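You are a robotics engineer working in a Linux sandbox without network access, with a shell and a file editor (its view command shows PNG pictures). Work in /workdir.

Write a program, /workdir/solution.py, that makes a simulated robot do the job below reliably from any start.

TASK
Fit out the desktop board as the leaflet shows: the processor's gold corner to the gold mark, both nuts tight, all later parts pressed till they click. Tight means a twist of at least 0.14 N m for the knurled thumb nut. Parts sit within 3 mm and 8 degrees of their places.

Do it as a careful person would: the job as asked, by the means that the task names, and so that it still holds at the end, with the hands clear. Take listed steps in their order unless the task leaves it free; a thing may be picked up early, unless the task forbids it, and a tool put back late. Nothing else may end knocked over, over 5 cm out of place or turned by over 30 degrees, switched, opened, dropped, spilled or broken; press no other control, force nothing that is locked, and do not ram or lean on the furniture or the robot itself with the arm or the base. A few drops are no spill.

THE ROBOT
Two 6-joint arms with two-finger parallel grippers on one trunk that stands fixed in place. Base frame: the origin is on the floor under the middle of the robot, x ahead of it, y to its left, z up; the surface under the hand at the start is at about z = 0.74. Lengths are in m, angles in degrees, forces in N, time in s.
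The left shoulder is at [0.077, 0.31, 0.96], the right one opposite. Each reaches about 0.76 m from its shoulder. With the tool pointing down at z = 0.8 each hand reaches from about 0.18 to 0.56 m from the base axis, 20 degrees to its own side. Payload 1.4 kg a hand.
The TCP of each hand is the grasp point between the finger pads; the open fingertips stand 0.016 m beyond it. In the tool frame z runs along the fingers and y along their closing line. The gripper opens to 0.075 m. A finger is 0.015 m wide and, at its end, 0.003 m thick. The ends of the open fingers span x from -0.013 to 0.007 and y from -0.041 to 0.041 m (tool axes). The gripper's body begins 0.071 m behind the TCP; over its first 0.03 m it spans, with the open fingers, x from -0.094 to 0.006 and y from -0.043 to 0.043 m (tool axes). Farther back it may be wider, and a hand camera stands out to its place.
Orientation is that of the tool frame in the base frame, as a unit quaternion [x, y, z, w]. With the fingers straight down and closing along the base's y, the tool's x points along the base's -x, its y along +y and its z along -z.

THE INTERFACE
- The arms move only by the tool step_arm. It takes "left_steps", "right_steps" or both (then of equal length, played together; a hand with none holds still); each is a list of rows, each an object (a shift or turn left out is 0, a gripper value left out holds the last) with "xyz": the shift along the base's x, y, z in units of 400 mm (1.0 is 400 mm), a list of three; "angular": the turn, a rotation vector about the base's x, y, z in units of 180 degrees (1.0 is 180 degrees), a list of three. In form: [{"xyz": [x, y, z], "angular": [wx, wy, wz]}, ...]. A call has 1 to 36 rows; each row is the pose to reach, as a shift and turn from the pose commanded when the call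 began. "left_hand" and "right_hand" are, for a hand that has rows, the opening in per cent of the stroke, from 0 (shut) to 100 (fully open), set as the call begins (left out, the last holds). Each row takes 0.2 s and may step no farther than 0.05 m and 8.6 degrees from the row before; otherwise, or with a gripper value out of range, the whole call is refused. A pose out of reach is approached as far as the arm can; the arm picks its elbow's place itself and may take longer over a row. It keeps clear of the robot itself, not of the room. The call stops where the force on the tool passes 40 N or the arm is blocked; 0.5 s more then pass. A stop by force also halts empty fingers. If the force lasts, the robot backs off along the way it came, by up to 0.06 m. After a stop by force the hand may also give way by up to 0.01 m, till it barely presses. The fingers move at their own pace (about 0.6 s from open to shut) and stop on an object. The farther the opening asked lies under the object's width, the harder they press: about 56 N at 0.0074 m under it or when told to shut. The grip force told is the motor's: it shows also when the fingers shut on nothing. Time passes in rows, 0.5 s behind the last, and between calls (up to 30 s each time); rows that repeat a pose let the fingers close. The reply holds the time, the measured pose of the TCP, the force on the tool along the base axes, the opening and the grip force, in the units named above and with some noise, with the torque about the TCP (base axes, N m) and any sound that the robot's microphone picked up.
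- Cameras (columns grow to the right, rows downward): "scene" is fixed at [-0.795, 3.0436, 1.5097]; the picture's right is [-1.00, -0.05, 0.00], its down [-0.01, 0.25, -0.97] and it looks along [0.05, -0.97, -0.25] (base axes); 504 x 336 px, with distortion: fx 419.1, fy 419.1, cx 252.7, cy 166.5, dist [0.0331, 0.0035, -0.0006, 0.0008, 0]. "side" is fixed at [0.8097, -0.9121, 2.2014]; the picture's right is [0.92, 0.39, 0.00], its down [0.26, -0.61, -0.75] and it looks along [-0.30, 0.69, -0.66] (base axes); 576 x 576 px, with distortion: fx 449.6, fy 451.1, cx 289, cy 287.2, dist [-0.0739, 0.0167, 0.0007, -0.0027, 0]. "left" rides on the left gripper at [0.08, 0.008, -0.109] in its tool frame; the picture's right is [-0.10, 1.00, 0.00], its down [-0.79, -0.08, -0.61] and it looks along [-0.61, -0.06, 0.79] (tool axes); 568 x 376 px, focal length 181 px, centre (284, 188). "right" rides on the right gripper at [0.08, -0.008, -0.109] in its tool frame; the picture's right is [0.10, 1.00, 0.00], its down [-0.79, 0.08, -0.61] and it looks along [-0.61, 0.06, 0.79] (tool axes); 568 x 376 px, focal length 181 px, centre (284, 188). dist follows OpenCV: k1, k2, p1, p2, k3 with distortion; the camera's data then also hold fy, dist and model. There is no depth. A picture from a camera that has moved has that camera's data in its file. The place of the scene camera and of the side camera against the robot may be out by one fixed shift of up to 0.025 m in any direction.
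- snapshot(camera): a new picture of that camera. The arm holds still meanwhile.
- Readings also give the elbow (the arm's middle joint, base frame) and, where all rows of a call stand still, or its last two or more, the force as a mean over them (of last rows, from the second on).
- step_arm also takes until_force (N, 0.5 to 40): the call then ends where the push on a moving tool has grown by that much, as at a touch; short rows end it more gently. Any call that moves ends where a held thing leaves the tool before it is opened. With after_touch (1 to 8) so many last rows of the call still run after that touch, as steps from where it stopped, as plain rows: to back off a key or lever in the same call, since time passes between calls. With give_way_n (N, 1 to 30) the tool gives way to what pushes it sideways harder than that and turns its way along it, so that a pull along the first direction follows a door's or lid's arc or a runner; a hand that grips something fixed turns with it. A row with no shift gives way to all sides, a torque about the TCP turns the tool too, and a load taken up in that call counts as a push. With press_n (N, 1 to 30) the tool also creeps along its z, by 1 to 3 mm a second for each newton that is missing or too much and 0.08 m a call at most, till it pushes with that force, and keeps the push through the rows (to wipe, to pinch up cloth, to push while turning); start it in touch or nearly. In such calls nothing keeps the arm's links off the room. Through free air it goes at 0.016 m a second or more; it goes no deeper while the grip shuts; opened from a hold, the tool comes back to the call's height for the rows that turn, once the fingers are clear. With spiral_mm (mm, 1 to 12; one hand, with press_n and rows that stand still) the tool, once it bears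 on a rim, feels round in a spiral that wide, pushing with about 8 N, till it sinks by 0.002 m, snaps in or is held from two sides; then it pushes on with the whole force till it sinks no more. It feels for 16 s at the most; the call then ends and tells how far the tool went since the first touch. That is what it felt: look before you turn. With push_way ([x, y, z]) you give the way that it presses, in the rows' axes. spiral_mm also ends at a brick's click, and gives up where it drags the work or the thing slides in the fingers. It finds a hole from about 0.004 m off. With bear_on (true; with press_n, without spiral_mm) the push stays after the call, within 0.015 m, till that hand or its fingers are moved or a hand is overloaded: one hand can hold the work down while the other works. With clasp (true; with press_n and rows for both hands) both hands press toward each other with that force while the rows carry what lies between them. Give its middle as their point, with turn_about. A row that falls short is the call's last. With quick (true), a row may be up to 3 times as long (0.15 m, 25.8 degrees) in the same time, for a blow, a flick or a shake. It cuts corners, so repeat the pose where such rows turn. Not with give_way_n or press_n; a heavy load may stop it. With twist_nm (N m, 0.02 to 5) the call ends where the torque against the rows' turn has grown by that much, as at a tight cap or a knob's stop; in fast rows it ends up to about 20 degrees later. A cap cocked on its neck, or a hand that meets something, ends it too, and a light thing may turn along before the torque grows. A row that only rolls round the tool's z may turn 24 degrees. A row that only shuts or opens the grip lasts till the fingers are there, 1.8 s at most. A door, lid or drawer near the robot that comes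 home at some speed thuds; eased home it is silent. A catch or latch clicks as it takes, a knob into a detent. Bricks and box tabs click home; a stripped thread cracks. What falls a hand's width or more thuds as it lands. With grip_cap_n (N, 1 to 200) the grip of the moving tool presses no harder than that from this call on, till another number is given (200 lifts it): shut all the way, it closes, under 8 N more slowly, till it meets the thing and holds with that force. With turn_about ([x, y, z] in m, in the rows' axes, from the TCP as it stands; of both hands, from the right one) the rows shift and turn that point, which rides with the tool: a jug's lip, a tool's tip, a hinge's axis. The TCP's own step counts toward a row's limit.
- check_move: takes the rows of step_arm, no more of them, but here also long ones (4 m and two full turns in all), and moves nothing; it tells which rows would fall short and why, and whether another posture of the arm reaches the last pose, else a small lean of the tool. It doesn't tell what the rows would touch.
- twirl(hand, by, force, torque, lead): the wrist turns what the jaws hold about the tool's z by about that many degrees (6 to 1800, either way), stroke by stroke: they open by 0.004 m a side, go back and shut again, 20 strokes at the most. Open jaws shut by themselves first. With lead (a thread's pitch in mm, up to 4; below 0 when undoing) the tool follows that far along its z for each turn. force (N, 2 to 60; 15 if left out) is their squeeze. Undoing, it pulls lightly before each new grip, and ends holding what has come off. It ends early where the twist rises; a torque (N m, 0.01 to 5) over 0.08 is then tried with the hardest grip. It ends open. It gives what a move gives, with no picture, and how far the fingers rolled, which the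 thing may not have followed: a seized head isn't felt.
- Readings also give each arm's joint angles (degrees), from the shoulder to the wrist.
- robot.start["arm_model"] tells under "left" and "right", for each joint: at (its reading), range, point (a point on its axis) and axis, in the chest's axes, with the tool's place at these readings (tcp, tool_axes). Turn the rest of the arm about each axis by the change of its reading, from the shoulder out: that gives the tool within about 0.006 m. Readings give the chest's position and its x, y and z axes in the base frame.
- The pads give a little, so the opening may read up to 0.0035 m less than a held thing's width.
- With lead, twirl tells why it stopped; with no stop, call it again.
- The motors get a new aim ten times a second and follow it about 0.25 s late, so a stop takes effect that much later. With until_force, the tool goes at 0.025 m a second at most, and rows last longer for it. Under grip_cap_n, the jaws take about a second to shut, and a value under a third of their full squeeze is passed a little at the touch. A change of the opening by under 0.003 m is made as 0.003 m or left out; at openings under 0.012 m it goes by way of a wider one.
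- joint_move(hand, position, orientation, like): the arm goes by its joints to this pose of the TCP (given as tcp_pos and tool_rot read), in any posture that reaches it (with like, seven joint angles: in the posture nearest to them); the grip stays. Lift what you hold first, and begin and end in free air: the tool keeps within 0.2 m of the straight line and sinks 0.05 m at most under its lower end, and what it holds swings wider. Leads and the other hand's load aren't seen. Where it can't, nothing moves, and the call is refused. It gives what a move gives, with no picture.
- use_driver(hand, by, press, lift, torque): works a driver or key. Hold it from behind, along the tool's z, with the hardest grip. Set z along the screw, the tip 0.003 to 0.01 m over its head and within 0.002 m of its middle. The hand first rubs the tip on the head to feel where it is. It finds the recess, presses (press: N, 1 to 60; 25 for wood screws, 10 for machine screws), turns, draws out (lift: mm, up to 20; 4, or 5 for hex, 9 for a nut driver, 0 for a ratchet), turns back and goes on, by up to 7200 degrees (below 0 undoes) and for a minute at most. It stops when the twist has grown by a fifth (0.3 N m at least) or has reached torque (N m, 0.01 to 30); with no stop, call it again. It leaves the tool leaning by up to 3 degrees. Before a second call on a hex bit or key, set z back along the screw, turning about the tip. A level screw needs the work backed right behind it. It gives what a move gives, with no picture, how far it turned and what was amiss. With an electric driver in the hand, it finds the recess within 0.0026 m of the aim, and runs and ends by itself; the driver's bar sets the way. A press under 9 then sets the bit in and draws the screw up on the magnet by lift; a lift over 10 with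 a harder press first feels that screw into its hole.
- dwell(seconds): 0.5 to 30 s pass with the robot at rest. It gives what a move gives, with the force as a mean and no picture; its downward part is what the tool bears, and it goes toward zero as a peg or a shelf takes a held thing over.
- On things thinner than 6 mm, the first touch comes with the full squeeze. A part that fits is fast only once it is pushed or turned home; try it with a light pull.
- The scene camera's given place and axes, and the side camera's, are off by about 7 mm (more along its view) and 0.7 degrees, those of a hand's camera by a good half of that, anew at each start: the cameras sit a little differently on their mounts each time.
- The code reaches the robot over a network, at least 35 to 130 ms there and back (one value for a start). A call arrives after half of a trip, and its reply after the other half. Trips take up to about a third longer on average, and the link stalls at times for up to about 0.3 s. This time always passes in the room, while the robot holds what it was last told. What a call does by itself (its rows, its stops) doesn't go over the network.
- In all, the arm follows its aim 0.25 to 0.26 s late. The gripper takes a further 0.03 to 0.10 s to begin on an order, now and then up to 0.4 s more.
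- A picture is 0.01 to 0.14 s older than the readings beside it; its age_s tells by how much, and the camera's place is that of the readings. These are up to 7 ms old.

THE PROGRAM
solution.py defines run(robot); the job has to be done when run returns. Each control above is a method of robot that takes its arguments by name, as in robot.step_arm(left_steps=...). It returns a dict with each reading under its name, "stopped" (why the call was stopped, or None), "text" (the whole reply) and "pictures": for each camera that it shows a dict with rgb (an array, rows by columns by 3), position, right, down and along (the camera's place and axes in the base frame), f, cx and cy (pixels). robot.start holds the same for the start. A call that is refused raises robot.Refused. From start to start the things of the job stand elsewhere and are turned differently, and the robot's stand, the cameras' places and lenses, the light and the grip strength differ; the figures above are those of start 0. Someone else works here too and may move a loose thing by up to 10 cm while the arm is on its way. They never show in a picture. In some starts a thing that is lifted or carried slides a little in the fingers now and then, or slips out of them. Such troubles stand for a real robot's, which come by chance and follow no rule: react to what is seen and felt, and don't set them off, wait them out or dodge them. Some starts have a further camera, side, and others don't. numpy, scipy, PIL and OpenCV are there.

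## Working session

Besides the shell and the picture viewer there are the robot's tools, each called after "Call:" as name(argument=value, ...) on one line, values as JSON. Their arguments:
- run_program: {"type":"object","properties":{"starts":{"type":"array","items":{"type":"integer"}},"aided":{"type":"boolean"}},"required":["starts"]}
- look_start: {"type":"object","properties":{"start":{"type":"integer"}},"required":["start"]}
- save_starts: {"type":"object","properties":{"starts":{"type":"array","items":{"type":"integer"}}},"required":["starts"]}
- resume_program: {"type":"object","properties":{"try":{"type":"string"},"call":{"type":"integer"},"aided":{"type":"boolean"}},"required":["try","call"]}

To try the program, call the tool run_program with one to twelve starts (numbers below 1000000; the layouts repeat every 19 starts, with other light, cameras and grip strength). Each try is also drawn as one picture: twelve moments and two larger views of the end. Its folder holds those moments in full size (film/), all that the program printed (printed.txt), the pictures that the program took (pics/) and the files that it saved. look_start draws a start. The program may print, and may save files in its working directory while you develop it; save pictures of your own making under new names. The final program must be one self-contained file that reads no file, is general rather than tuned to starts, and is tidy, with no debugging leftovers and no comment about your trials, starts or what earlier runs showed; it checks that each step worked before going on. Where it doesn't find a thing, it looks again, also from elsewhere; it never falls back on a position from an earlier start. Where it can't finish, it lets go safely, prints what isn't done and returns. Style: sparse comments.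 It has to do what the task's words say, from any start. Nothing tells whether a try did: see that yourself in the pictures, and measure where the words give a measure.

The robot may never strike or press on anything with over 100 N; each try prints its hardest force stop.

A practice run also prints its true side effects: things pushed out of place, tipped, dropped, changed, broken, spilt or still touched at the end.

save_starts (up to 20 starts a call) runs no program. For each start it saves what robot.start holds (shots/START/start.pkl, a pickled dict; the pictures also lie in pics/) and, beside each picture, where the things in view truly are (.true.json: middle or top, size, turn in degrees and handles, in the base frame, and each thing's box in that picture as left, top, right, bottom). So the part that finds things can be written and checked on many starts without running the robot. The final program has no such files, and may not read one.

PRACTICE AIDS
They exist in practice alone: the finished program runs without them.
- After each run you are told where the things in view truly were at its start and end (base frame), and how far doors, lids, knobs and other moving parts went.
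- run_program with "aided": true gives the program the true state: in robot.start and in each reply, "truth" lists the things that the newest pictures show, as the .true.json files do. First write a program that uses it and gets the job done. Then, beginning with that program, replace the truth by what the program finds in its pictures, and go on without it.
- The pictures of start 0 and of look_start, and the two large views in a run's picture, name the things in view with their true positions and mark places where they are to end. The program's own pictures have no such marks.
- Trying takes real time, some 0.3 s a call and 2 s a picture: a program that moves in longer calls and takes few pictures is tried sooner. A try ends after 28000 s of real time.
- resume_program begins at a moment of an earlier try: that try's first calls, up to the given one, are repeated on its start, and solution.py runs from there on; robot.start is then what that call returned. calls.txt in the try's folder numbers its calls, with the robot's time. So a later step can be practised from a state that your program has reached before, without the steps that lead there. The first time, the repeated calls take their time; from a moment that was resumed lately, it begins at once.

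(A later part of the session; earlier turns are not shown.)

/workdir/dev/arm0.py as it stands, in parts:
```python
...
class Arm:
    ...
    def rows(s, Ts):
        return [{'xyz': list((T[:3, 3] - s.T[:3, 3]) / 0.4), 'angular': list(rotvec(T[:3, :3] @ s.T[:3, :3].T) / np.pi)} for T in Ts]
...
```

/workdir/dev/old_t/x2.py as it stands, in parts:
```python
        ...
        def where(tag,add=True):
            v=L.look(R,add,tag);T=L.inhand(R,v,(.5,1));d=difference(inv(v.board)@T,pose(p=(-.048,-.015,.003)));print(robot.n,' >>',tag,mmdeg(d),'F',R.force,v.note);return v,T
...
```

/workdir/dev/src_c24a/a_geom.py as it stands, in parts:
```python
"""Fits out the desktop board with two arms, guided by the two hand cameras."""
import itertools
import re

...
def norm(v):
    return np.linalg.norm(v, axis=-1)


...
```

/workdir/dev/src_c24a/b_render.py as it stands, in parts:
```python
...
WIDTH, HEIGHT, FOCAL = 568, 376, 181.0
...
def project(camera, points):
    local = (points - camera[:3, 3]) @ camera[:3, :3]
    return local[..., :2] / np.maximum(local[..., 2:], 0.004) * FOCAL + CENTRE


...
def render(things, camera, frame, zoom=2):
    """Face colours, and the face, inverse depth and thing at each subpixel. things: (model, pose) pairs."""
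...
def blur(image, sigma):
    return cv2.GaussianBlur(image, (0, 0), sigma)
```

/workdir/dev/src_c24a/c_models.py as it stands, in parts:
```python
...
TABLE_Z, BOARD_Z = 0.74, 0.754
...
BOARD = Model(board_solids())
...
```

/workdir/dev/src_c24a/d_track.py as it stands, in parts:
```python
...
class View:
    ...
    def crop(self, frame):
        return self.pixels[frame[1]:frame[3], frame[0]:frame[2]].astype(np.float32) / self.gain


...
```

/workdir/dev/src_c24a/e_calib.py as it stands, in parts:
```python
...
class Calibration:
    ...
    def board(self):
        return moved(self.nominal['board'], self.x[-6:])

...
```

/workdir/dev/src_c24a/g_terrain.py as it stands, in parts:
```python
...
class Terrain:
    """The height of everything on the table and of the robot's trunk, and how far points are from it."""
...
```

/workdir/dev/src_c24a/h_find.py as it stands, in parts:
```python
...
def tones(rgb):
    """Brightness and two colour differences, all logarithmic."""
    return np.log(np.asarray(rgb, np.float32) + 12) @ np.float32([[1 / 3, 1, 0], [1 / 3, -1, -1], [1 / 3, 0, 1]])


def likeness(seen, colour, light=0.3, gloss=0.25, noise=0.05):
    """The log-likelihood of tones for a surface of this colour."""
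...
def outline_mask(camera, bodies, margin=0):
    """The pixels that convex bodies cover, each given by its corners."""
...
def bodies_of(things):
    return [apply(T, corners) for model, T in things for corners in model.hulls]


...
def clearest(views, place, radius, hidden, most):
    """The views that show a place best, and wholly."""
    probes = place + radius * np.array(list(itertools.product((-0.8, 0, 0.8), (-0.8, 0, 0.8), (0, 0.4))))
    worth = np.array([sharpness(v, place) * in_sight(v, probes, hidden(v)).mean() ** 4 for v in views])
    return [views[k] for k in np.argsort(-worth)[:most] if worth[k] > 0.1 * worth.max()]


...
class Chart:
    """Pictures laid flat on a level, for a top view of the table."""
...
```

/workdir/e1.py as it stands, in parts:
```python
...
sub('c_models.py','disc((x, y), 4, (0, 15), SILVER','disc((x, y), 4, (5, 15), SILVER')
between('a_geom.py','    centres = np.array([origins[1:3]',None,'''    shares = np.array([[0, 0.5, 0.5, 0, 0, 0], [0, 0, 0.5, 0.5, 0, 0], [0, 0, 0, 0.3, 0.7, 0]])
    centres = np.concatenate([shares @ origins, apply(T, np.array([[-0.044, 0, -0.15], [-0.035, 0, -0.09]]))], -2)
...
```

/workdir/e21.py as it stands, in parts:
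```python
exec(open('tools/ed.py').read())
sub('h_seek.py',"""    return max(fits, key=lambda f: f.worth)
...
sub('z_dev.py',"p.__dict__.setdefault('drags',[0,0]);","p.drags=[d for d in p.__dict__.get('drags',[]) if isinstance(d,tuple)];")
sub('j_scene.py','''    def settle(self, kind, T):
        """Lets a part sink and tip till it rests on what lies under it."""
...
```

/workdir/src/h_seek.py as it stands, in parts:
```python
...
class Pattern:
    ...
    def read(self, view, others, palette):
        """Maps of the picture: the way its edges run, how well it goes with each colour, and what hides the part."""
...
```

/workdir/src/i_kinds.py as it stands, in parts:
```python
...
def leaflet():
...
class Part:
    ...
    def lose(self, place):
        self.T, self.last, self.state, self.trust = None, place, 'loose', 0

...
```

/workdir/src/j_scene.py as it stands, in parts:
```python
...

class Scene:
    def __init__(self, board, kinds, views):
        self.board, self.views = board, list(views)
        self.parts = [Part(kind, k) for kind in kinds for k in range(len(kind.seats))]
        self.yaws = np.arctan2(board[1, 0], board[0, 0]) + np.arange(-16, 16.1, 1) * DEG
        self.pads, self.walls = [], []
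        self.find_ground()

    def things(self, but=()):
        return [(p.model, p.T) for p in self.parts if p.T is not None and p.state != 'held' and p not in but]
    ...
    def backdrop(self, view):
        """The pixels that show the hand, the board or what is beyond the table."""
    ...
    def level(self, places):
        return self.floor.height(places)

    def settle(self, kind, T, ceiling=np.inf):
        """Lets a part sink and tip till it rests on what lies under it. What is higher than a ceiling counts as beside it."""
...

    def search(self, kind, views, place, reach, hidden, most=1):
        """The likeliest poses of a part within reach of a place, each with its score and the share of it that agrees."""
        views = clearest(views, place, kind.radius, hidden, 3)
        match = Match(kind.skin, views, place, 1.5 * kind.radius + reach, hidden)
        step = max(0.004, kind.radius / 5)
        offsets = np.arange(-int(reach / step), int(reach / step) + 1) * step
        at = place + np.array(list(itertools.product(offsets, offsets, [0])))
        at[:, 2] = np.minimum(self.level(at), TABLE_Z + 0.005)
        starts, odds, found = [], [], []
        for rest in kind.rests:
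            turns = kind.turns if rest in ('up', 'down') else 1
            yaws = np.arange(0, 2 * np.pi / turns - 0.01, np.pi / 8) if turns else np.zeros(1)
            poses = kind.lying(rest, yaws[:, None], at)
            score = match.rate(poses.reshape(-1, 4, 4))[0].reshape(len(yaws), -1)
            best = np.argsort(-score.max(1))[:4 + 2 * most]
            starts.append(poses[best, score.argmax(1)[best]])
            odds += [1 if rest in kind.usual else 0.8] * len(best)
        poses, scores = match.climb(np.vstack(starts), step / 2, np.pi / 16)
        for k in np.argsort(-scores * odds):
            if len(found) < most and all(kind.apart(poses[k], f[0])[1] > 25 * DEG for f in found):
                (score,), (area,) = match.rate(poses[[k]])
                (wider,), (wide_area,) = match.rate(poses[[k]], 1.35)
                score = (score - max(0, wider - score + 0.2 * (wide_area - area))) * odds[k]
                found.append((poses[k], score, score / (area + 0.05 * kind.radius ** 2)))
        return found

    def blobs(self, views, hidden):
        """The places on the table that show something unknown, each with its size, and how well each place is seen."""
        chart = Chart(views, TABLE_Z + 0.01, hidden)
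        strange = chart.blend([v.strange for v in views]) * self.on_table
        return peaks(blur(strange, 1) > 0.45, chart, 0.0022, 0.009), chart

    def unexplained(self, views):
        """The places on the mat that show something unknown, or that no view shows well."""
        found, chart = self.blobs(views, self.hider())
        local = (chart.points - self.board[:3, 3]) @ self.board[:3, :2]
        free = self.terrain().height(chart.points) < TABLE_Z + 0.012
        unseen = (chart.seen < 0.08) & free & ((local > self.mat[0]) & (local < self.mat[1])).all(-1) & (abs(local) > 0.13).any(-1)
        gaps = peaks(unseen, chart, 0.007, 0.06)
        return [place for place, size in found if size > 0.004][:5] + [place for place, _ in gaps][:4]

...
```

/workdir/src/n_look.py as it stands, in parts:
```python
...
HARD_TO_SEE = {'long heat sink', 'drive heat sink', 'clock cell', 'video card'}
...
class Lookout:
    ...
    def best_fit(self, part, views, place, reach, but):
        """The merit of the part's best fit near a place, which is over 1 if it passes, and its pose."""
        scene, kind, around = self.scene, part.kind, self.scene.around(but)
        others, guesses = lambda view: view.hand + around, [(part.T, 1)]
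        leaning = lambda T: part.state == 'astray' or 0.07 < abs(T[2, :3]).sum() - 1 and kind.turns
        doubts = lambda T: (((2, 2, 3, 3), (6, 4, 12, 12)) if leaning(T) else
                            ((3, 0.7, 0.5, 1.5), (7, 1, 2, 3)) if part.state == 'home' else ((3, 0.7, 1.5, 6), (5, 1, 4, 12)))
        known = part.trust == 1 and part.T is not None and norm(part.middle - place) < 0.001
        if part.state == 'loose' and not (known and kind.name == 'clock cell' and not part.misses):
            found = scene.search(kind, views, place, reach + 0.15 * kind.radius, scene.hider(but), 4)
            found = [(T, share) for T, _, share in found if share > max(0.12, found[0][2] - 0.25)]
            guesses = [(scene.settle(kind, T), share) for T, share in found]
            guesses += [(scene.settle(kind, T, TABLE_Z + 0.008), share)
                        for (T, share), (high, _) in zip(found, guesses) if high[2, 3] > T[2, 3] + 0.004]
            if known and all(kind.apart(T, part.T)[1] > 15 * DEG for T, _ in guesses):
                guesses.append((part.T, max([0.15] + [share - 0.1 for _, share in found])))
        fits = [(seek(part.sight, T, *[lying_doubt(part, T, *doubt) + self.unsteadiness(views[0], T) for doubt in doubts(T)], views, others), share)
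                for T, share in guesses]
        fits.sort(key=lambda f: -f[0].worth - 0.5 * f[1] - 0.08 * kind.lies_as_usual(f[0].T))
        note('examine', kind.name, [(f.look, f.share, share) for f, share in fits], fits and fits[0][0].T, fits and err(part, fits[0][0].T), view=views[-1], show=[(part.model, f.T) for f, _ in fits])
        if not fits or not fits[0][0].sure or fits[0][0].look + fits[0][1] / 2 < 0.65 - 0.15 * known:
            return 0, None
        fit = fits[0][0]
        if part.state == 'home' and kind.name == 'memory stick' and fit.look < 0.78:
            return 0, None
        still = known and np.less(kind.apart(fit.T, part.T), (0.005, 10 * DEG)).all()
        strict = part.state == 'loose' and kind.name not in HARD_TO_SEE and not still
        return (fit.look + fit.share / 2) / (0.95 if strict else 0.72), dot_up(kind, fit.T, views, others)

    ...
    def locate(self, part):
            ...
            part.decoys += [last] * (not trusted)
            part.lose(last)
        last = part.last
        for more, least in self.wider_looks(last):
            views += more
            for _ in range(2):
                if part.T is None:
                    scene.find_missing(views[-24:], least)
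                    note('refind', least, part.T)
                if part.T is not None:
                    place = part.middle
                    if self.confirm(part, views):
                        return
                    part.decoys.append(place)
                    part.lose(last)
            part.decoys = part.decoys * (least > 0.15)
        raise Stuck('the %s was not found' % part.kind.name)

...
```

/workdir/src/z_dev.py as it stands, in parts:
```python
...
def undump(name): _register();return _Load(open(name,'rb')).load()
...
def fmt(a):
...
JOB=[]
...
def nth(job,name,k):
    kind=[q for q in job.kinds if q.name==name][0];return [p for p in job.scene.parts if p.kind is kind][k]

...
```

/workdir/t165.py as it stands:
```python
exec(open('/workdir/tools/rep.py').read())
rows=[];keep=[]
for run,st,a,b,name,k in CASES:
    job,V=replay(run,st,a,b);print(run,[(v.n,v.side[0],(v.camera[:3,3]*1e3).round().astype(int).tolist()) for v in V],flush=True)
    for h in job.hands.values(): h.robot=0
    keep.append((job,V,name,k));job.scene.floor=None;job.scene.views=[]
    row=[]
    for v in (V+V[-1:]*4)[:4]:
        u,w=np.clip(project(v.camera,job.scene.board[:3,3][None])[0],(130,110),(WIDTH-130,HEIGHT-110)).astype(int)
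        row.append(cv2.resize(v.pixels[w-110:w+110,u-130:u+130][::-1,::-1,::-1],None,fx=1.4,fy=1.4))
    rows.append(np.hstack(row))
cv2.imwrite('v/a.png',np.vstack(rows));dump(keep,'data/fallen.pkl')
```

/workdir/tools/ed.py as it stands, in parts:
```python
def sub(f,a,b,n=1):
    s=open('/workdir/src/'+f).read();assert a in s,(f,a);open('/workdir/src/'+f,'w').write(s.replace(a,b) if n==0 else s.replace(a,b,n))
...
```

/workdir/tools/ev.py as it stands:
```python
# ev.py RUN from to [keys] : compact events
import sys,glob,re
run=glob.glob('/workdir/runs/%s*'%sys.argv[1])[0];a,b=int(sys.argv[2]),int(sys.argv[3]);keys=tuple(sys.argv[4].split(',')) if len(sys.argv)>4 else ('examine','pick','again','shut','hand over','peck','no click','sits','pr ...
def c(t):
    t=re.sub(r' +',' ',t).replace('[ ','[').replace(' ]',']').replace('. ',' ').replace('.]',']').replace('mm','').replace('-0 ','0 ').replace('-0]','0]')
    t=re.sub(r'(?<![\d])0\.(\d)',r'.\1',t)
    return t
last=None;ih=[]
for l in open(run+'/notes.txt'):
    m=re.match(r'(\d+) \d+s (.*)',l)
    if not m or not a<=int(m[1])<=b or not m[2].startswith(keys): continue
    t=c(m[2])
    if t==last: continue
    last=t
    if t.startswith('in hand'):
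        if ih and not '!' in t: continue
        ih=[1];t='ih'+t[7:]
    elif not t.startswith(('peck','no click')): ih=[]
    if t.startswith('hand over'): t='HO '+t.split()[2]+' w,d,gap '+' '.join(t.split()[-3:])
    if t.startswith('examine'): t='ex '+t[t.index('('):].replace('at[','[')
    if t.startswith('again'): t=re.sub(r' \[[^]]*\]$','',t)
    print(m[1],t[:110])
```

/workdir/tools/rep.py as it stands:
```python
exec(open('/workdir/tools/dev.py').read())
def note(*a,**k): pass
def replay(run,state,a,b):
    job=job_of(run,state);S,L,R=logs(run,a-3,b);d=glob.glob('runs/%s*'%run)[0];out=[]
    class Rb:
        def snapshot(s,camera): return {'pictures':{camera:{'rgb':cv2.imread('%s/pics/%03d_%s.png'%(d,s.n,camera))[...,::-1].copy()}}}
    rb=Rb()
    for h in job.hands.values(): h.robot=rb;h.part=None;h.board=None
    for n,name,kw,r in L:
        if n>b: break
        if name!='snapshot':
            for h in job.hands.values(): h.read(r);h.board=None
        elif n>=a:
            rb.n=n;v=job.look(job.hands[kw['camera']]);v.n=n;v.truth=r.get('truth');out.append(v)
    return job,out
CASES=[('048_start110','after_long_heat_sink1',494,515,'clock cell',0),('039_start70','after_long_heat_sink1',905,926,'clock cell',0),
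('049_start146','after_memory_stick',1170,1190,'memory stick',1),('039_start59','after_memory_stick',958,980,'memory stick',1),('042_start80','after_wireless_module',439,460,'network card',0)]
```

```bash
cd /workdir && ls runs/048_start110/pics | grep png | sort -n | awk -F_ '$1>=485 && $1<=520' | tr '\n' ' '; grep -n snapshot runs/048_start110/calls.txt | sed -n 150,165p | cut -c1-100; ls runs/048_start110/pics | grep png | sort -n | head -8 | tr '\n' ' '; grep snapshot runs/048_start110/calls.txt | head -5 | cut -c1-100; grep -c snapshot runs/048_start110/calls.txt
```

```text
485_left.png 487_left.png 489_left.png 491_left.png 493_left.png 496_left.png 498_left.png 500_left.png 503_left.png 506_left.png 508_left.png 510_left.png 517_left.png 520_left.png 355:355 761.5 s snapshot
357:357 764.7 s snapshot
359:359 783.0 s snapshot
362:362 787.5 s snapshot
372:372 809.3 s snapshot
374:374 812.9 s snapshot
376:376 831.9 s snapshot
384:384 847.5 s snapshot
386:386 851.6 s snapshot
389:389 870.8 s snapshot
399:399 893.2 s snapshot
401:401 897.0 s snapshot
403:403 915.6 s snapshot
413:413 937.5 s snapshot
415:415 942.1 s snapshot
418:418 964.3 s snapshot
000_left.png 000_right.png 000_scene.png 000_side.png 004_right.png 007_right.png 010_right.png 012_right.png 3 6.1 s snapshot
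5 11.8 s snapshot
7 16.9 s snapshot
9 20.7 s snapshot
11 25.0 s snapshot
351
```

```bash
cd /workdir && python3 - <<'E'
s=open('tools/rep.py').read()
s=s.replace("cv2.imread('%s/pics/%03d_%s.png'%(d,s.n,camera))","cv2.imread(pics[s.n])")
s=s.replace("    class Rb:","    pics=dict(zip([int(l.split()[0]) for l in open(d+'/calls.txt') if 'snapshot' in l],sorted(glob.glob(d+'/pics/*.png'),key=lambda f:int(f.split('/')[-1].split('_')[0]))[len(glob.glob(d+'/pics/000*.png')):]))\n    class Rb:")
open('tools/rep.py','w').write(s)
E
(ulimit -v 3000000; timeout 200 python3 -u t165.py)
```

```text
048_start110 [(496, 'l', [525, 135, 1014]), (498, 'l', [605, 141, 940]), (500, 'l', [565, 210, 947]), (502, 'l', [444, 129, 945]), (504, 'l', [569, 52, 945]), (507, 'l', [395, 319, 909]), (509, 'l', [384, 421, 876]), (511, 'l', [424, 466, 840]), (514, 'l', [401, 320, 907])]Traceback (most recent call last):
  File "/workdir/t165.py", line 4, in <module>
    job,V=replay(run,st,a,b);print(run,[(v.n,v.side[0],(v.camera[:3,3]*1e3).round().astype(int).tolist()) for v in V],flush=True)
          ~~~~~~^^^^^^^^^^^^
  File "<string>", line 15, in replay
  File "src/n_look.py", line 91, in look
    view = hand.look()
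  File "src/m_hand.py", line 256, in look
    view, other = self.picture(), self.other
                  ~~~~~~~~~~~~^^
  File "src/f_arm.py", line 103, in picture
    shot = self.robot.snapshot(camera=self.side)['pictures'][self.side]
           ~~~~~~~~~~~~~~~~~~~^^^^^^^^^^^^^^^^^^
  File "<string>", line 7, in snapshot
KeyError: 909
```

```bash
cd /workdir && grep -E "^(90[0-9]|91[0-2]) " runs/039_start70/calls.txt | tr '\n' ';'; python3 tools/ev.py 039_start70 895 925 "SLIP,!!,refind,STUCK" | head; python3 - <<'E'
s=open('tools/rep.py').read()
s=s.replace("    class Rb:","    off=min(range(-9,10),key=lambda o:sum((n+o in pics)!=(name=='snapshot') for n,name,_,_ in L if a<=n<=b)+.01*abs(o))\n    class Rb:").replace("pics[s.n]","pics[s.n+off]")
open('tools/rep.py','w').write(s)
E
(ulimit -v 3000000; timeout 200 python3 -u t165.py)
```

```text
900 2258.6 s step_arm;901 2259.4 s joint_move;902 2260.2 s joint_move;903 2261.8 s step_arm;904 2266.1 s step_arm;905 2266.2 s snapshot;906 2272.9 s step_arm;907 2273.1 s snapshot;908 2275.1 s step_arm;909 2279.4 s step_arm;910 2279.5 s snapshot;911 2283.4 s step_arm;912 2288.3 s step_arm;902 !! heard: thud, thud, thud | stopped in row 25 (left hand): the held thing left the tool
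904 SLIP clock cell at[445 -2 902] z[.03 1 .02] y[-.69 .01 .72]
907 refind at[351 340 740] z[0 0 1] y[-1 .1 0]
912 refind at[712 -170 740] z[0 0 1] y[-.56 -.83 0]
919 refind None
048_start110 [(496, 'l', [525, 135, 1014]), (498, 'l', [605, 141, 940]), (500, 'l', [565, 210, 947]), (502, 'l', [444, 129, 945]), (504, 'l', [569, 52, 945]), (507, 'l', [395, 319, 909]), (509, 'l', [384, 421, 876]), (511, 'l', [424, 466, 840]), (514, 'l', [401, 320, 907])]
039_start70 [(907, 'l', [405, -25, 1006]), (909, 'l', [317, 360, 894]), (912, 'l', [299, 276, 859]), (915, 'r', [639, -126, 882]), (919, 'r', [699, -250, 891]), (922, 'r', [563, -14, 948]), (925, 'l', [426, 127, 946])]
049_start146 [(1172, 'l', [439, 32, 998]), (1174, 'l', [575, 7, 954]), (1176, 'l', [492, 65, 949]), (1178, 'l', [408, -7, 945]), (1181, 'r', [482, 2, 950]), (1184, 'l', [655, 206, 969]), (1186, 'l', [677, 308, 938]), (1188, 'l', [604, 346, 961]), (1190, 'l', [397, 303, 971])]
039_start59 [(961, 'l', [447, 116, 1008]), (963, 'l', [533, 127, 934]), (965, 'l', [447, 179, 946]), (967, 'l', [407, 97, 942]), (970, 'l', [471, 77, 930]), (973, 'l', [604, 239, 968]), (976, 'l', [622, 327, 953]), (979, 'l', [581, 408, 964])]
042_start80 [(442, 'r', [524, -63, 1000]), (444, 'r', [585, -86, 937]), (446, 'r', [495, -13, 943]), (448, 'r', [462, -91, 947]), (450, 'r', [540, -157, 941]), (453, 'l', [601, 230, 964]), (456, 'l', [644, 289, 966]), (459, 'l', [586, 405, 964])]
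```

View /workdir/v/a.png

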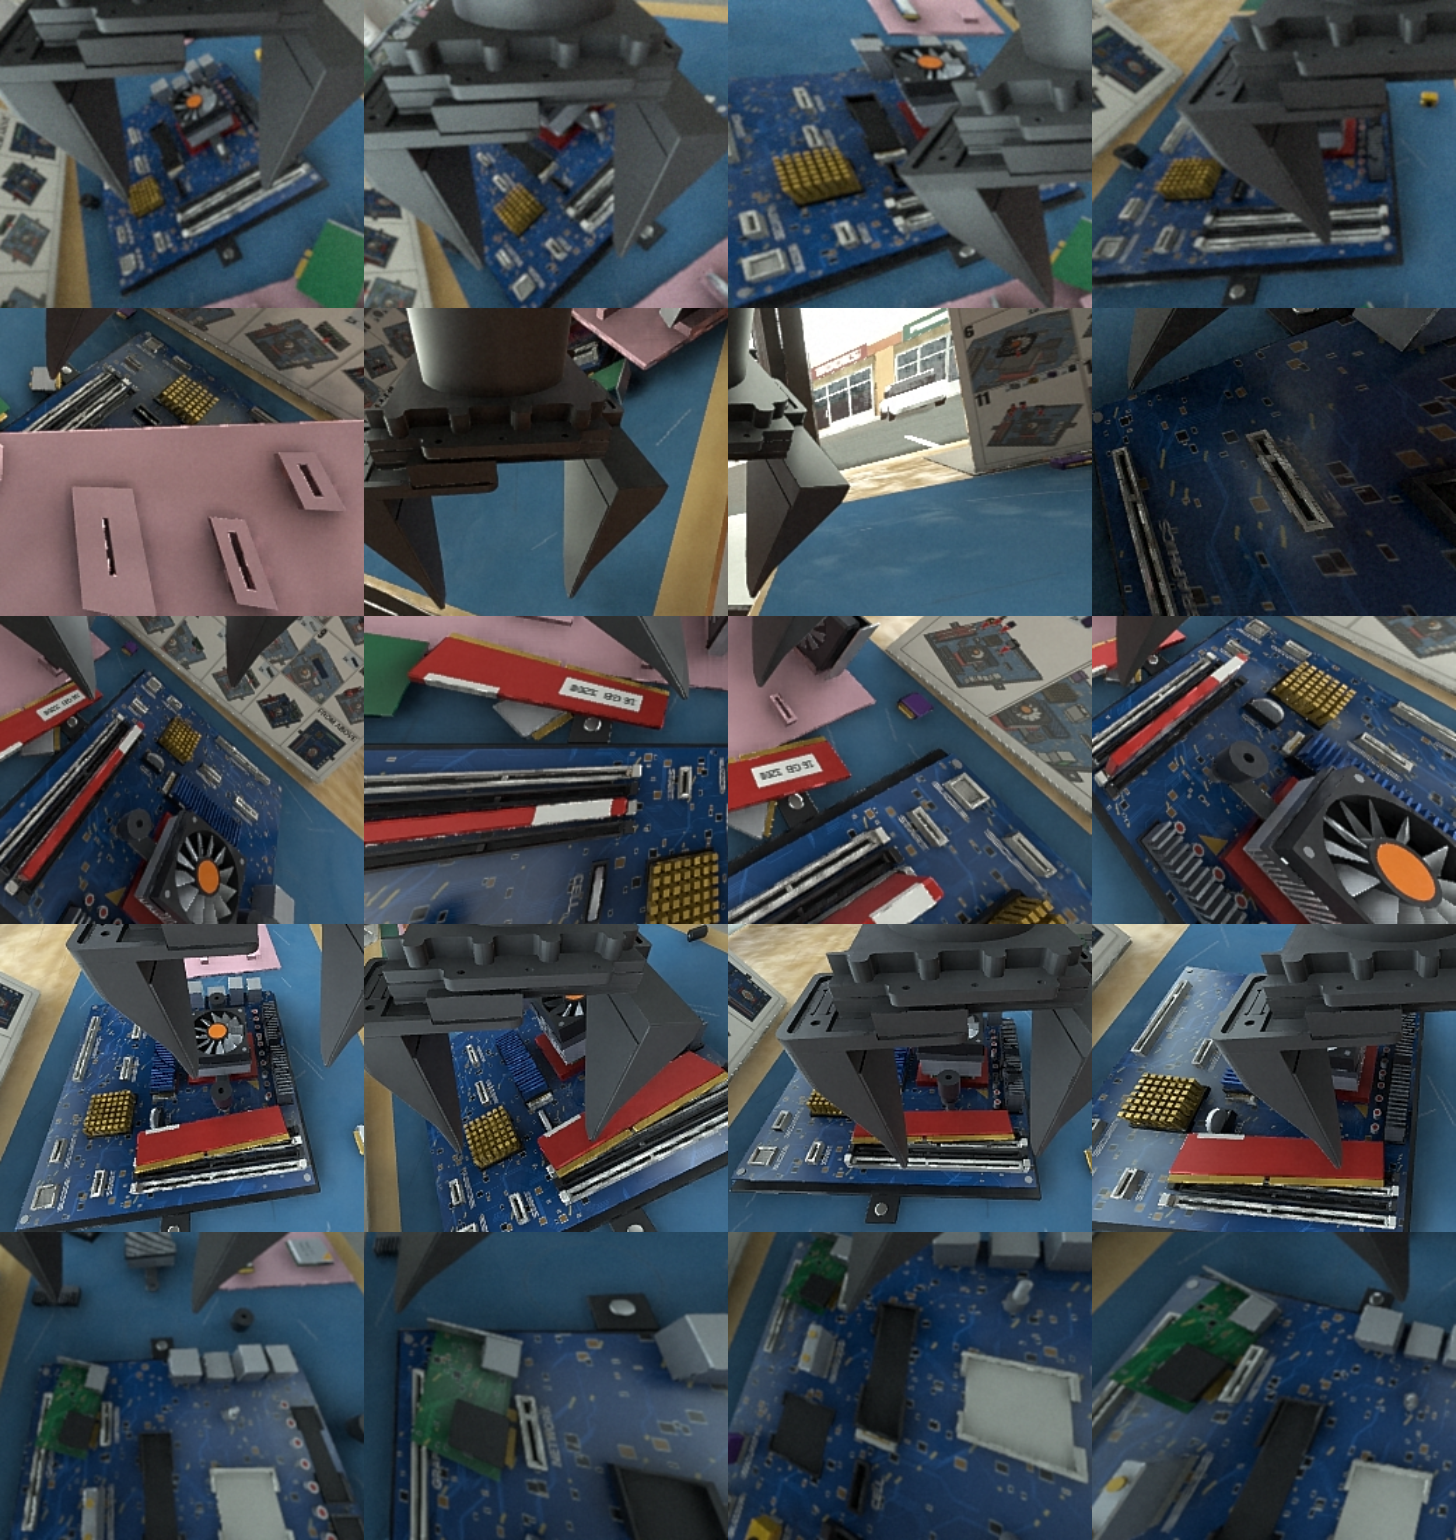

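```bash
cd /workdir && head -12 src/a_geom.py && cat > e22.py <<'E'
exec(open('tools/ed.py').read())
sub('a_geom.py',"import itertools\n","import copy\nimport itertools\n")
sub('j_scene.py',"""    def search(self, kind, views, place, reach, hidden, most=1):""","""    def search(self, kind, views, place, reach, hidden, most=1, ceiling=TABLE_Z + 0.005):""")
sub('j_scene.py',"np.minimum(self.level(at), TABLE_Z + 0.005)","np.minimum(self.level(at), ceiling)")
sub('j_scene.py','''    def blobs(self, views, hidden):
        """The places on the table that show something unknown, each with its size, and how well each place is seen."""
        chart = Chart(views, TABLE_Z + 0.01, hidden)
''','''    def blobs(self, views, hidden, level=TABLE_Z + 0.01):
        """The places on the table that show something unknown, each with its size, and how well each place is seen."""
        chart = Chart(views, level, hidden)
''')
sub('j_scene.py','''    def unexplained(self, views):''','''    def against(self, view, things):
        """A copy of a view in which some things count as the ground."""
        self.backdrop(view)
        view, frame = copy.copy(view), (0, 0, WIDTH, HEIGHT)
        colours, face, _, _ = render(things, view.camera, frame, 1)
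        palette, shades = np.unique(colours, axis=0, return_inverse=True)
        seen, view.strange = tones(blur(view.crop(frame), 0.6)), np.where(face > 0, np.float32(1), view.strange)
        for k, colour in enumerate(palette):
            zone = cv2.dilate(np.uint8((shades.ravel()[face] == k) & (face > 0)), np.ones((5, 5))) > 0
            unlike = -likeness(seen[zone], 0.8 * colour, 0.6, 0.4, 0.12) / 3 - 0.5
            view.strange[zone] = np.minimum(view.strange[zone], np.maximum(unlike, 0))
        view.backdrop = view.blocked | outline_mask(view.camera, bodies_of(view.hand), 1)
        return view

    def fallen(self, part, views, least):
        """The likeliest poses of a part that has fallen on the board, each with the share of it that agrees."""
        kind, hidden, found = part.kind, lambda view: view.backdrop, []
        things = [(BOARD, self.board)] + [(p.model, p.T) for p in self.parts if p.state == 'seated']
        views, self.floor = [self.against(view, things) for view in views], Terrain(things + self.pads)
        blobs = [place for place, _ in self.blobs(views, hidden, self.board[2, 3] + 0.008)[0] if self.level(place) > TABLE_Z + 0.012]
        for place in [place for place in blobs if all(norm((place - decoy)[:2]) > 0.012 for decoy in part.decoys)][:4]:
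            found += self.search(kind, views, place, 0.008 + 0.4 * kind.radius, hidden, 3, self.board[2, 3] + 0.007)
        return [(self.settle(kind, T), share) for T, _, share in sorted(found, key=lambda f: -f[2])[:4] if share > least]

    def unexplained(self, views):''')
sub('n_look.py',"""        if part.state == 'loose' and not (known""","""        if part.state == 'astray':
            guesses = [(part.T, part.trust)] + scene.fallen(part, views, 0.25)
        if part.state == 'loose' and not (known""")
sub('n_look.py',"strict = part.state == 'loose' and kind.name not in HARD_TO_SEE and not still","strict = (part.state == 'loose' or part.state == 'astray' and not known) and kind.name not in HARD_TO_SEE and not still")
sub('n_look.py',"""                    note('refind', least, part.T)
""","""                    for T, share in scene.fallen(part, views[-10:], 0.3)[:1] if part.T is None and least < 0.3 else ():
                        part.T, part.trust, part.state = T, share, 'astray'
                    note('refind', least, part.T, part.state)
""")
E
python3 e22.py && cat > t166.py <<'E'
exec(open('/workdir/tools/rep.py').read())
keep=undump('data/fallen.pkl');rows=[]
for i,(job,V,name,k) in enumerate(keep):
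    if i==1: continue
    KINDS=leaflet();JOB[:]=[job]
    sc=job.scene;sc.floor=Terrain([(BOARD,sc.board)]+sc.pads);part=nth(job,name,k);part.lose(None);V=V[:5]
    if i==3: part=nth(job,name,0);part.lose(None)
    t=time.time();f=sc.fallen(part,V,0.1);print(name,'%.1fs'%(time.time()-t),[(fmt(T),round(s,2)) for T,s in f][:3])
    things=[(BOARD,sc.board)]+[(p.model,p.T) for p in sc.parts if p.state=='seated'];row=[]
    for v in V[:4]:
        w=sc.against(v,things);u,y=np.clip(project(v.camera,sc.board[:3,3][None])[0],(130,110),(WIDTH-130,HEIGHT-110)).astype(int)
        im=v.pixels.copy();im=np.uint8(im*0.5+np.where(w.backdrop,0,w.strange)[...,None]*np.array([127,127,0]))
        row.append(cv2.resize(im[y-110:y+110,u-130:u+130][::-1,::-1,::-1],None,fx=1.4,fy=1.4))
    rows.append(np.hstack(row))
    if f:
        part.T,part.trust,part.state=f[0][0],f[0][1],'astray'
        v=clearest(V,part.middle,part.kind.radius,lambda v:v.blocked|outline_mask(v.camera,bodies_of(v.hand)),1)
        def note(*a,**k):
            if a[0]=='examine': print('  ',' '.join(fmt(x) for x in a))
        print('  ',fmt(job.best_fit(part,v,part.middle,.006,[part])));part.lose(None)
        def note(*a,**k): pass
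    print('   others',[(p.kind.name[:5],round(g[0][1],2)) for p in sc.parts if p.state!='seated' and p.kind is not part.kind for g in [sc.fallen(p,V,.1)] if g])
cv2.imwrite('v/a.png',np.vstack(rows))
E
(ulimit -v 3000000; timeout 300 python3 -u t166.py)
```

```text
"""Fits out the desktop board with two arms, guided by the two hand cameras."""
import itertools
import re

import cv2
import numpy as np
from scipy.linalg import block_diag
from scipy.optimize import linprog
from scipy.spatial.transform import Rotation

MM = 1e-3
DEG = np.pi / 180
clock cell 1.9s []
   others [('drive', np.float64(0.74)), ('secur', np.float64(0.16)), ('buzze', np.float64(0.13)), ('wirel', np.float64(0.14)), ('netwo', np.float64(0.11)), ('video', np.float64(0.21))]
memory stick 1.8s []
   others []
memory stick 2.3s [('at[474  63 768] z[ 0.1  -0.99 -0.09] y[-0.02 -0.09  1.  ]', np.float64(0.63)), ('at[473  62 766] z[ 0.07 -0.95  0.31] y[0.01 0.31 0.95]', np.float64(0.63)), ('at[476  63 770] z[ 0.1  -0.97 -0.2 ] y[ 0.04  0.2  -0.98]', np.float64(0.6))]
   examine memory stick ((1.02 0.90 0.63) (1.00 0.84 0.61) (0.93 0.77 0.62) (0.84 0.57 0.60) (0.77 0.58 0.62)) at[473  63 770] z[ 0.11 -0.98 -0.19] y[-0.07 -0.19  0.98] 
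   (1.55 at[473  63 770] z[ 0.11 -0.98 -0.19] y[-0.07 -0.19  0.98])
   others []
network card 1.5s [('at[576 -88 756] z[ 0.95 -0.29  0.14] y[0.29 0.96 0.02]', np.float64(0.12)), ('at[575 -87 756] z[ 0.97 -0.19  0.14] y[0.19 0.98 0.02]', np.float64(0.1))]
   examine network card ((0.69 0.53 0.12)) at[572 -89 757] z[ 0.97 -0.23  0.08] y[ 0.24  0.97 -0.01] 
   (1.00 at[572 -89 757] z[ 0.97 -0.23  0.08] y[ 0.24  0.97 -0.01])
   others []
```

View /workdir/v/a.png

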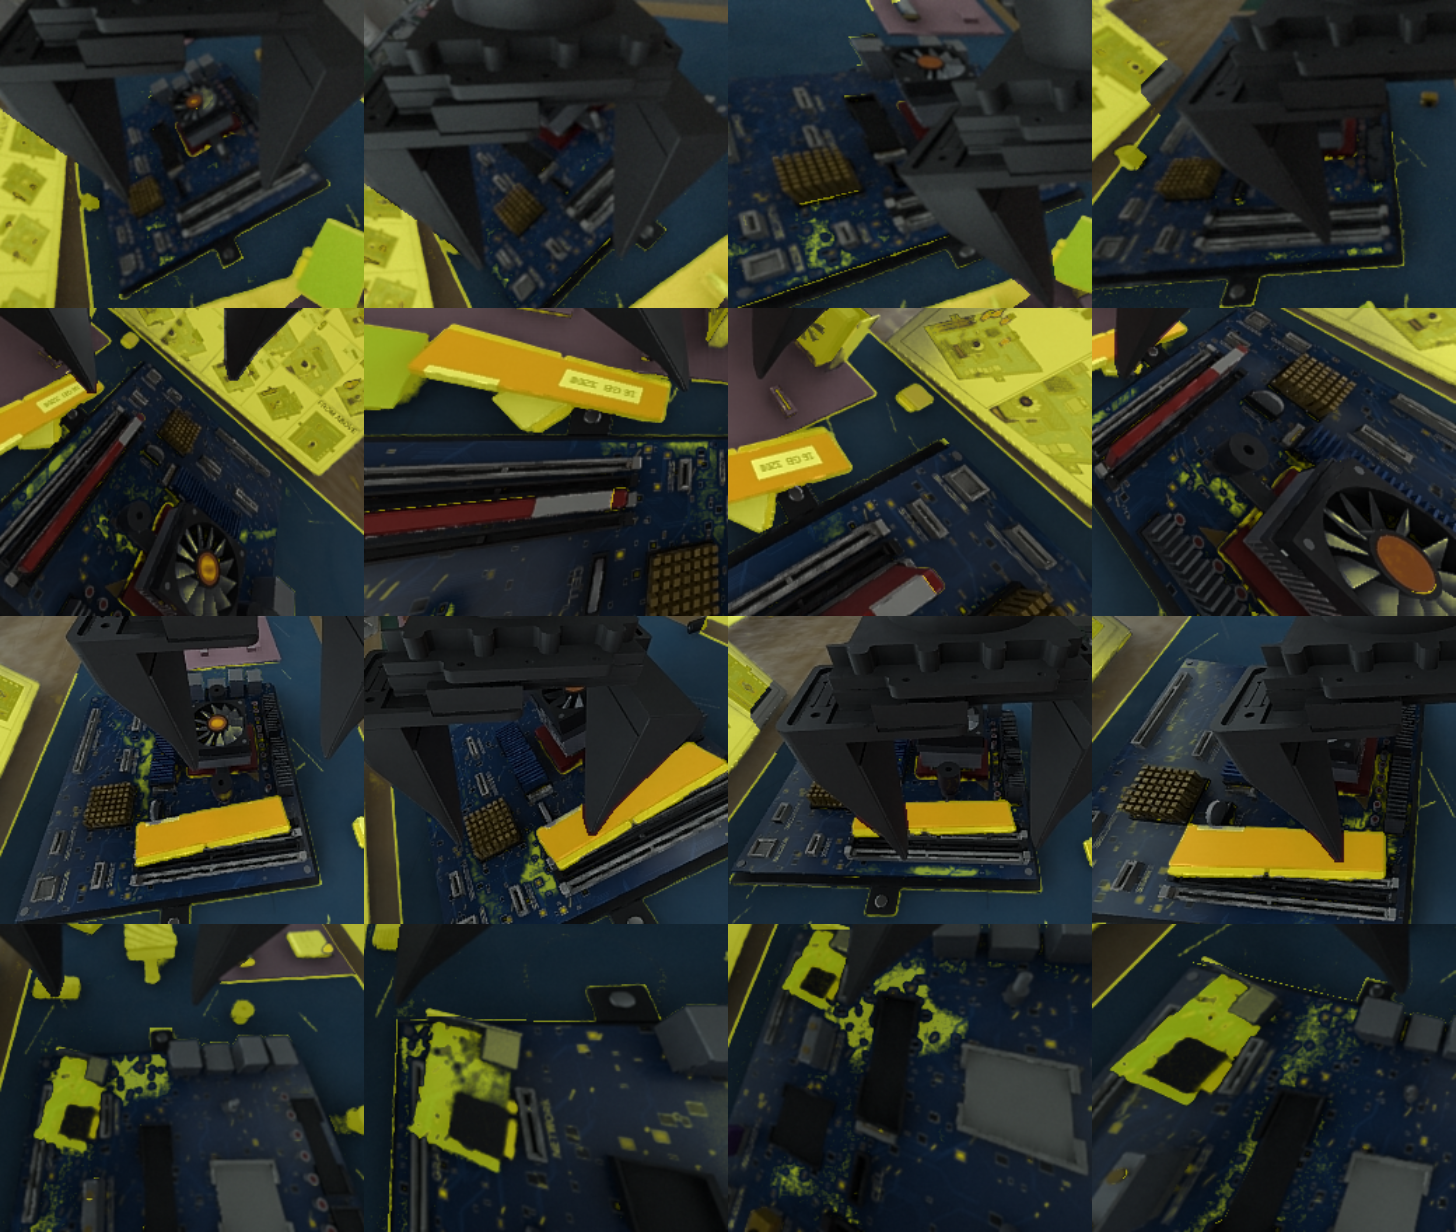

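```bash
cd /workdir && cat > e23.py <<'E'
exec(open('tools/ed.py').read())
sub('j_scene.py',"""            unlike = -likeness(seen[zone], 0.8 * colour, 0.6, 0.4, 0.12) / 3 - 0.5
            view.strange[zone] = np.minimum(view.strange[zone], np.maximum(unlike, 0))
""","""            alike = np.max([likeness(seen[zone], shade, light, 0.15, 0.1) for shade, light in (
                (0.8 * colour, 0.6), (0.8 * colour ** 2 / (colour.max() + 1), 0.6), (0.6 * colour + 45, 0.25))], 0)
            view.strange[zone] = np.minimum(view.strange[zone], np.maximum(-alike / 3 - 0.5, 0))
""")
E
python3 e23.py; (ulimit -v 3000000; timeout 300 python3 -u t166.py)
```

```text
clock cell 2.4s []
   others [('drive', np.float64(0.74)), ('secur', np.float64(0.16)), ('buzze', np.float64(0.13)), ('wirel', np.float64(0.14)), ('netwo', np.float64(0.11)), ('video', np.float64(0.21))]
memory stick 3.2s []
   others []
memory stick 2.6s [('at[474  62 766] z[ 0.07 -0.95  0.31] y[0.01 0.31 0.95]', np.float64(0.64)), ('at[472  63 766] z[ 0.07 -0.95  0.31] y[0.01 0.31 0.95]', np.float64(0.63)), ('at[475  63 767] z[ 0.1  -0.99 -0.09] y[ 0.01  0.09 -1.  ]', np.float64(0.61))]
   examine memory stick ((1.00 0.85 0.60) (1.00 0.75 0.64) (0.92 0.80 0.62) (0.89 0.58 0.63) (0.79 0.52 0.61)) at[474  63 769] z[ 0.11 -0.97 -0.2 ] y[ 0.06  0.2  -0.98] 
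   (1.50 at[474  63 769] z[ 0.11 -0.97 -0.2 ] y[ 0.06  0.2  -0.98])
   others []
network card 2.0s [('at[572 -90 763] z[ 0.98 -0.19 -0.04] y[0.2  0.97 0.11]', np.float64(0.58)), ('at[620 -97 773] z[-0.98  0.2   0.  ] y[0.19 0.98 0.07]', np.float64(0.45)), ('at[ 563 -110  769] z[ 0.97 -0.24  0.  ] y[-0.24 -0.97 -0.04]', np.float64(0.44))]
   examine network card ((0.77 0.59 0.61) (0.74 0.62 0.61) (0.69 0.61 0.61) (0.77 0.65 0.60) (0.69 0.60 0.58)) at[572 -89 759] z[ 0.97 -0.23  0.07] y[0.23 0.97 0.05] 
   (1.12 at[572 -89 759] z[ 0.97 -0.23  0.07] y[0.23 0.97 0.05])
   others [('thumb', np.float64(0.46)), ('thumb', np.float64(0.46)), ('squar', np.float64(0.15)), ('long ', np.float64(0.38)), ('long ', np.float64(0.38)), ('clock', np.float64(0.35)), ('video', np.float64(0.12))]
```

View /workdir/v/a.png

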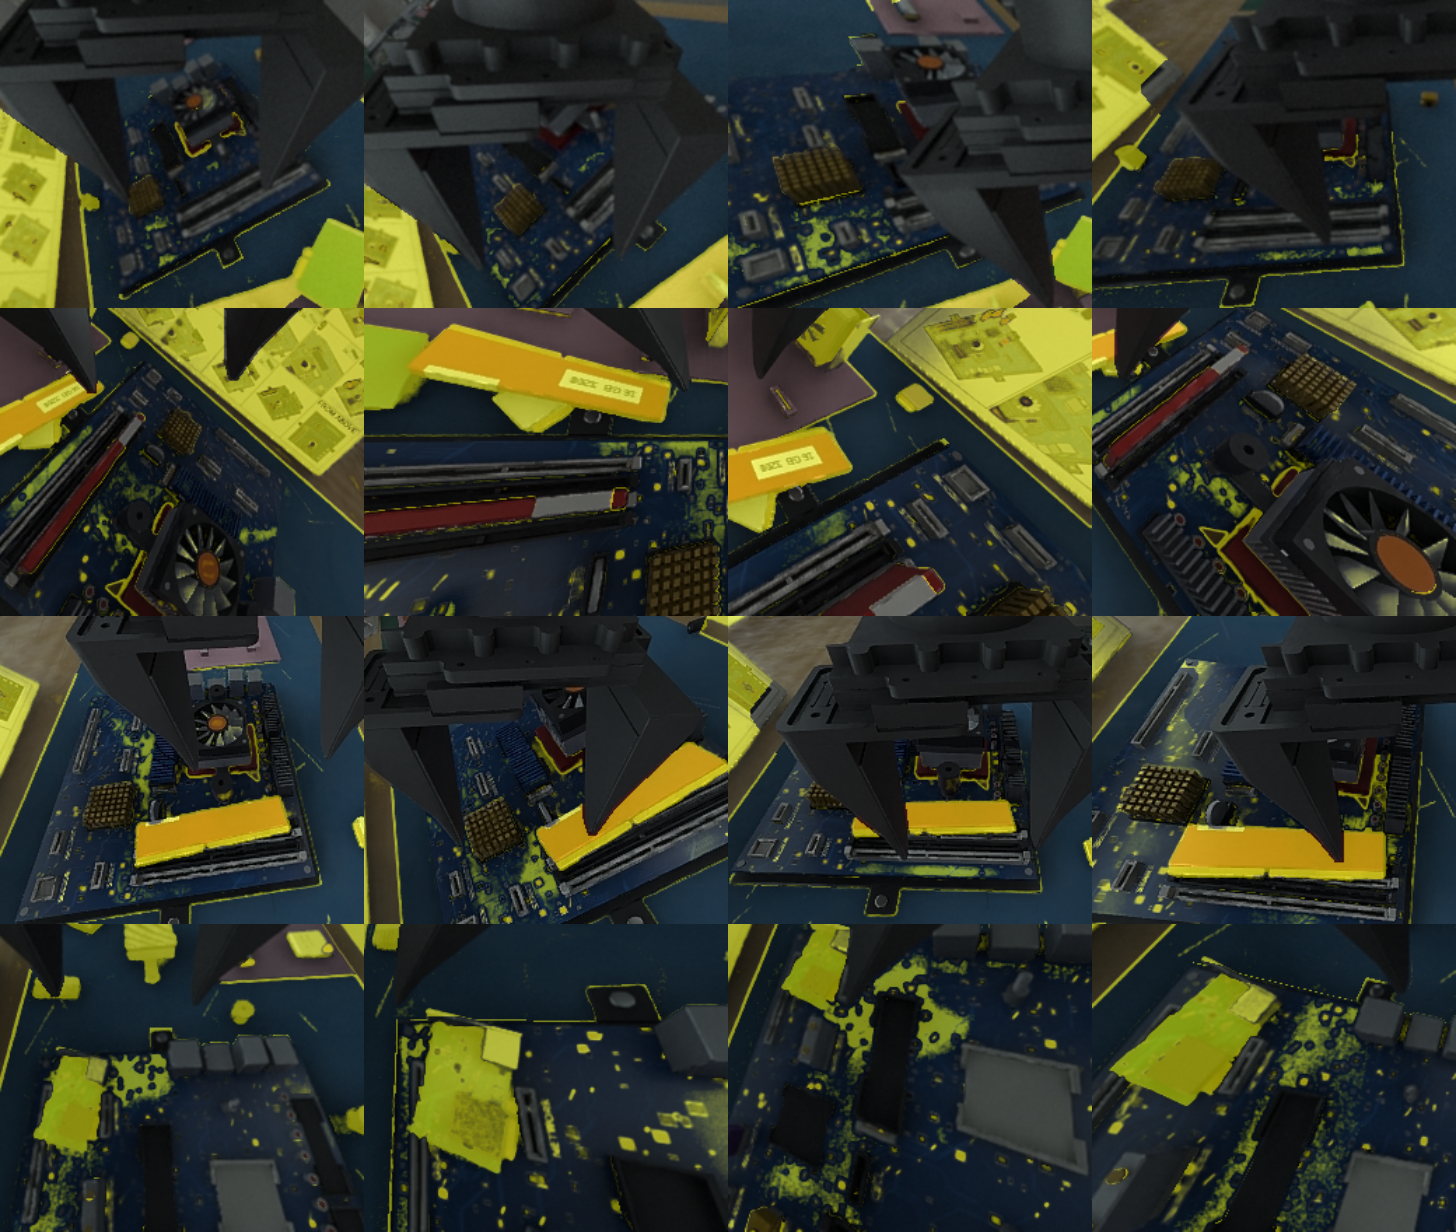

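```bash
cd /workdir && cat > t167.py <<'E'
exec(open('/workdir/tools/rep.py').read())
keep=undump('data/fallen.pkl')
for i,(job,V,name,k) in enumerate(keep):
    if i==1: continue
    sc=job.scene;things=[(BOARD,sc.board)]+[(p.model,p.T) for p in sc.parts if p.state=='seated']
    for v in V[1:3]:
        w=sc.against(v,things);c,f,_,_=render(things,v.camera,(0,0,WIDTH,HEIGHT),1);im=v.crop((0,0,WIDTH,HEIGHT))
        main=np.bincount(f.ravel())[1:].argmax()+1
        m=(f==main)&(w.backdrop==0);b=m&(w.strange>.7)&(im[...,2]>1.3*im[...,1])
        print(c[main],np.median(im[m],0),b.sum(),np.median(im[b],0),tones(c[main]),np.median(tones(im[b]),0))
E
(ulimit -v 3000000; timeout 300 python3 -u t167.py)
```

```text
[ 48.  76. 130.] [ 40.66  66.64 102.87] 32 [ 20.33  62.04 106.34] [ 4.51 -0.38  0.48] [ 4.18 -0.84  0.47]
[ 48.  76. 130.] [ 46.54  73.13 110.01] 517 [ 21.48  66.27 114.04] [ 4.51 -0.38  0.48] [ 4.23 -0.85  0.48]
[ 48.  76. 130.] [44.63 64.02 94.27] 248 [ 16.44  55.87 100.16] [ 4.51 -0.38  0.48] [ 4.09 -0.87  0.5 ]
[ 48.  76. 130.] [46.13 67.53 96.67] 9 [14.68 47.79 83.01] [ 4.51 -0.38  0.48] [ 3.98 -0.81  0.48]
[ 48.  76. 130.] [32.25 52.86 83.18] 515 [11.44 42.09 75.61] [ 4.51 -0.38  0.48] [ 3.85 -0.84  0.47]
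[ 48.  76. 130.] [ 66.4   63.11 100.88] 381 [ 19.13  58.83 107.19] [ 4.51 -0.38  0.48] [ 4.13 -0.84  0.49]
[ 48.  76. 130.] [ 71.41  88.95 106.02] 216 [12.19 46.01 80.98] [ 4.51 -0.38  0.48] [ 3.92 -0.88  0.48]
[ 48.  76. 130.] [ 51.15  78.9  113.98] 2045 [ 15.35  58.79 103.48] [ 4.51 -0.38  0.48] [ 4.12 -0.9   0.49]
```

```bash
cd /workdir && cat > e24.py <<'E'
exec(open('tools/ed.py').read())
sub('j_scene.py',"(0.8 * colour ** 2 / (colour.max() + 1), 0.6)","(DEEP_BLUE, 0.5)")
sub('j_scene.py',"class Scene:\n","DEEP_BLUE = np.array([18., 56, 100])\n\n\nclass Scene:\n")
E
python3 e24.py; (ulimit -v 3000000; timeout 300 python3 -u t166.py | cut -c1-250; cat t161.py | head -20)
```

```text
clock cell 2.4s []
   others [('drive', np.float64(0.74)), ('secur', np.float64(0.16)), ('buzze', np.float64(0.13)), ('wirel', np.float64(0.14)), ('netwo', np.float64(0.11)), ('video', np.float64(0.21))]
memory stick 2.9s []
   others []
memory stick 3.4s [('at[476  63 770] z[ 0.05 -0.97 -0.24] y[-0.01 -0.24  0.97]', np.float64(0.63)), ('at[476  63 771] z[ 0.1  -0.97 -0.23] y[ 0.03  0.24 -0.97]', np.float64(0.62)), ('at[473  60 782] z[ 0.13 -0.92  0.36] y[0.23 0.38 0.89]', np.float64
   examine memory stick ((1.08 0.90 0.63) (1.03 0.88 0.63) (1.00 0.85 0.60) (0.93 0.77 0.64) (0.90 0.73 0.60)) at[473  63 769] z[ 0.11 -0.97 -0.2 ] y[-0.07 -0.21  0.98] 
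   (1.61 at[473  63 769] z[ 0.11 -0.97 -0.2 ] y[-0.07 -0.21  0.98])
   others []
network card 2.1s [('at[573 -88 763] z[ 0.97 -0.24 -0.04] y[0.24 0.96 0.11]', np.float64(0.58)), ('at[572 -89 763] z[ 0.98 -0.19 -0.04] y[0.2  0.97 0.11]', np.float64(0.58)), ('at[572 -89 763] z[ 0.98 -0.19 -0.04] y[0.2  0.97 0.11]', np.float64(0.57)
   examine network card ((0.74 0.59 0.61) (0.74 0.59 0.58) (0.69 0.59 0.60) (0.69 0.56 0.60) (0.56 0.53 0.54)) at[572 -89 759] z[ 0.97 -0.24  0.07] y[0.23 0.97 0.05] 
   (1.09 at[572 -89 759] z[ 0.97 -0.24  0.07] y[0.23 0.97 0.05])
   others [('thumb', np.float64(0.69)), ('thumb', np.float64(0.69)), ('squar', np.float64(0.12)), ('long ', np.float64(0.38)), ('long ', np.float64(0.38)), ('clock', np.float64(0.46)), ('video', np.float64(0.13))]
exec(open('tools/dev.py').read())
for run,st,n,side,goal,op in (('049_start151','after_clock_cell',1035,'right',None,None),('049_start134','after_clock_cell',1029,'right',1031,0)):
    job=job_of(run,st);S,L,R=logs(run,n-3,n+3);rep={m:r for m,name,kw,r in L if name!='snapshot'}
    for s,h in job.hands.items():
        h.q=h.aim=read_angles(rep[n],s);h.opening=rep[n][s+'_grip_width'];h.part=None
    h=job.hands[side];terrain=job.scene.terrain()
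    g=h.parking if goal is None else read_angles(rep[goal],side)
    f=nth(job,'fan',0);ft=Terrain([(f.model,f.T)],0)
    up,down=h.way_up(h.q,terrain,h.opening),h.way_up(g,terrain,h.opening)[::-1]
    across=h.route(up[-1],down[0],terrain,h.opening,0)
    print(run,h.tool[:3,3],'q',h.q/DEG,len(up),len(across),len(down))
    stops=[*up,*across[1:]]
    for a,b in zip(stops,stops[1:]):
        p=np.linspace(a,b,12 if len(stops)>3 else 30);T=h.tools(p)
        print((T[-1,:3,3]*1e3).round(),(b/DEG).round(),(ft.clearance(T,h.balls())*1e3).round().astype(int))
```

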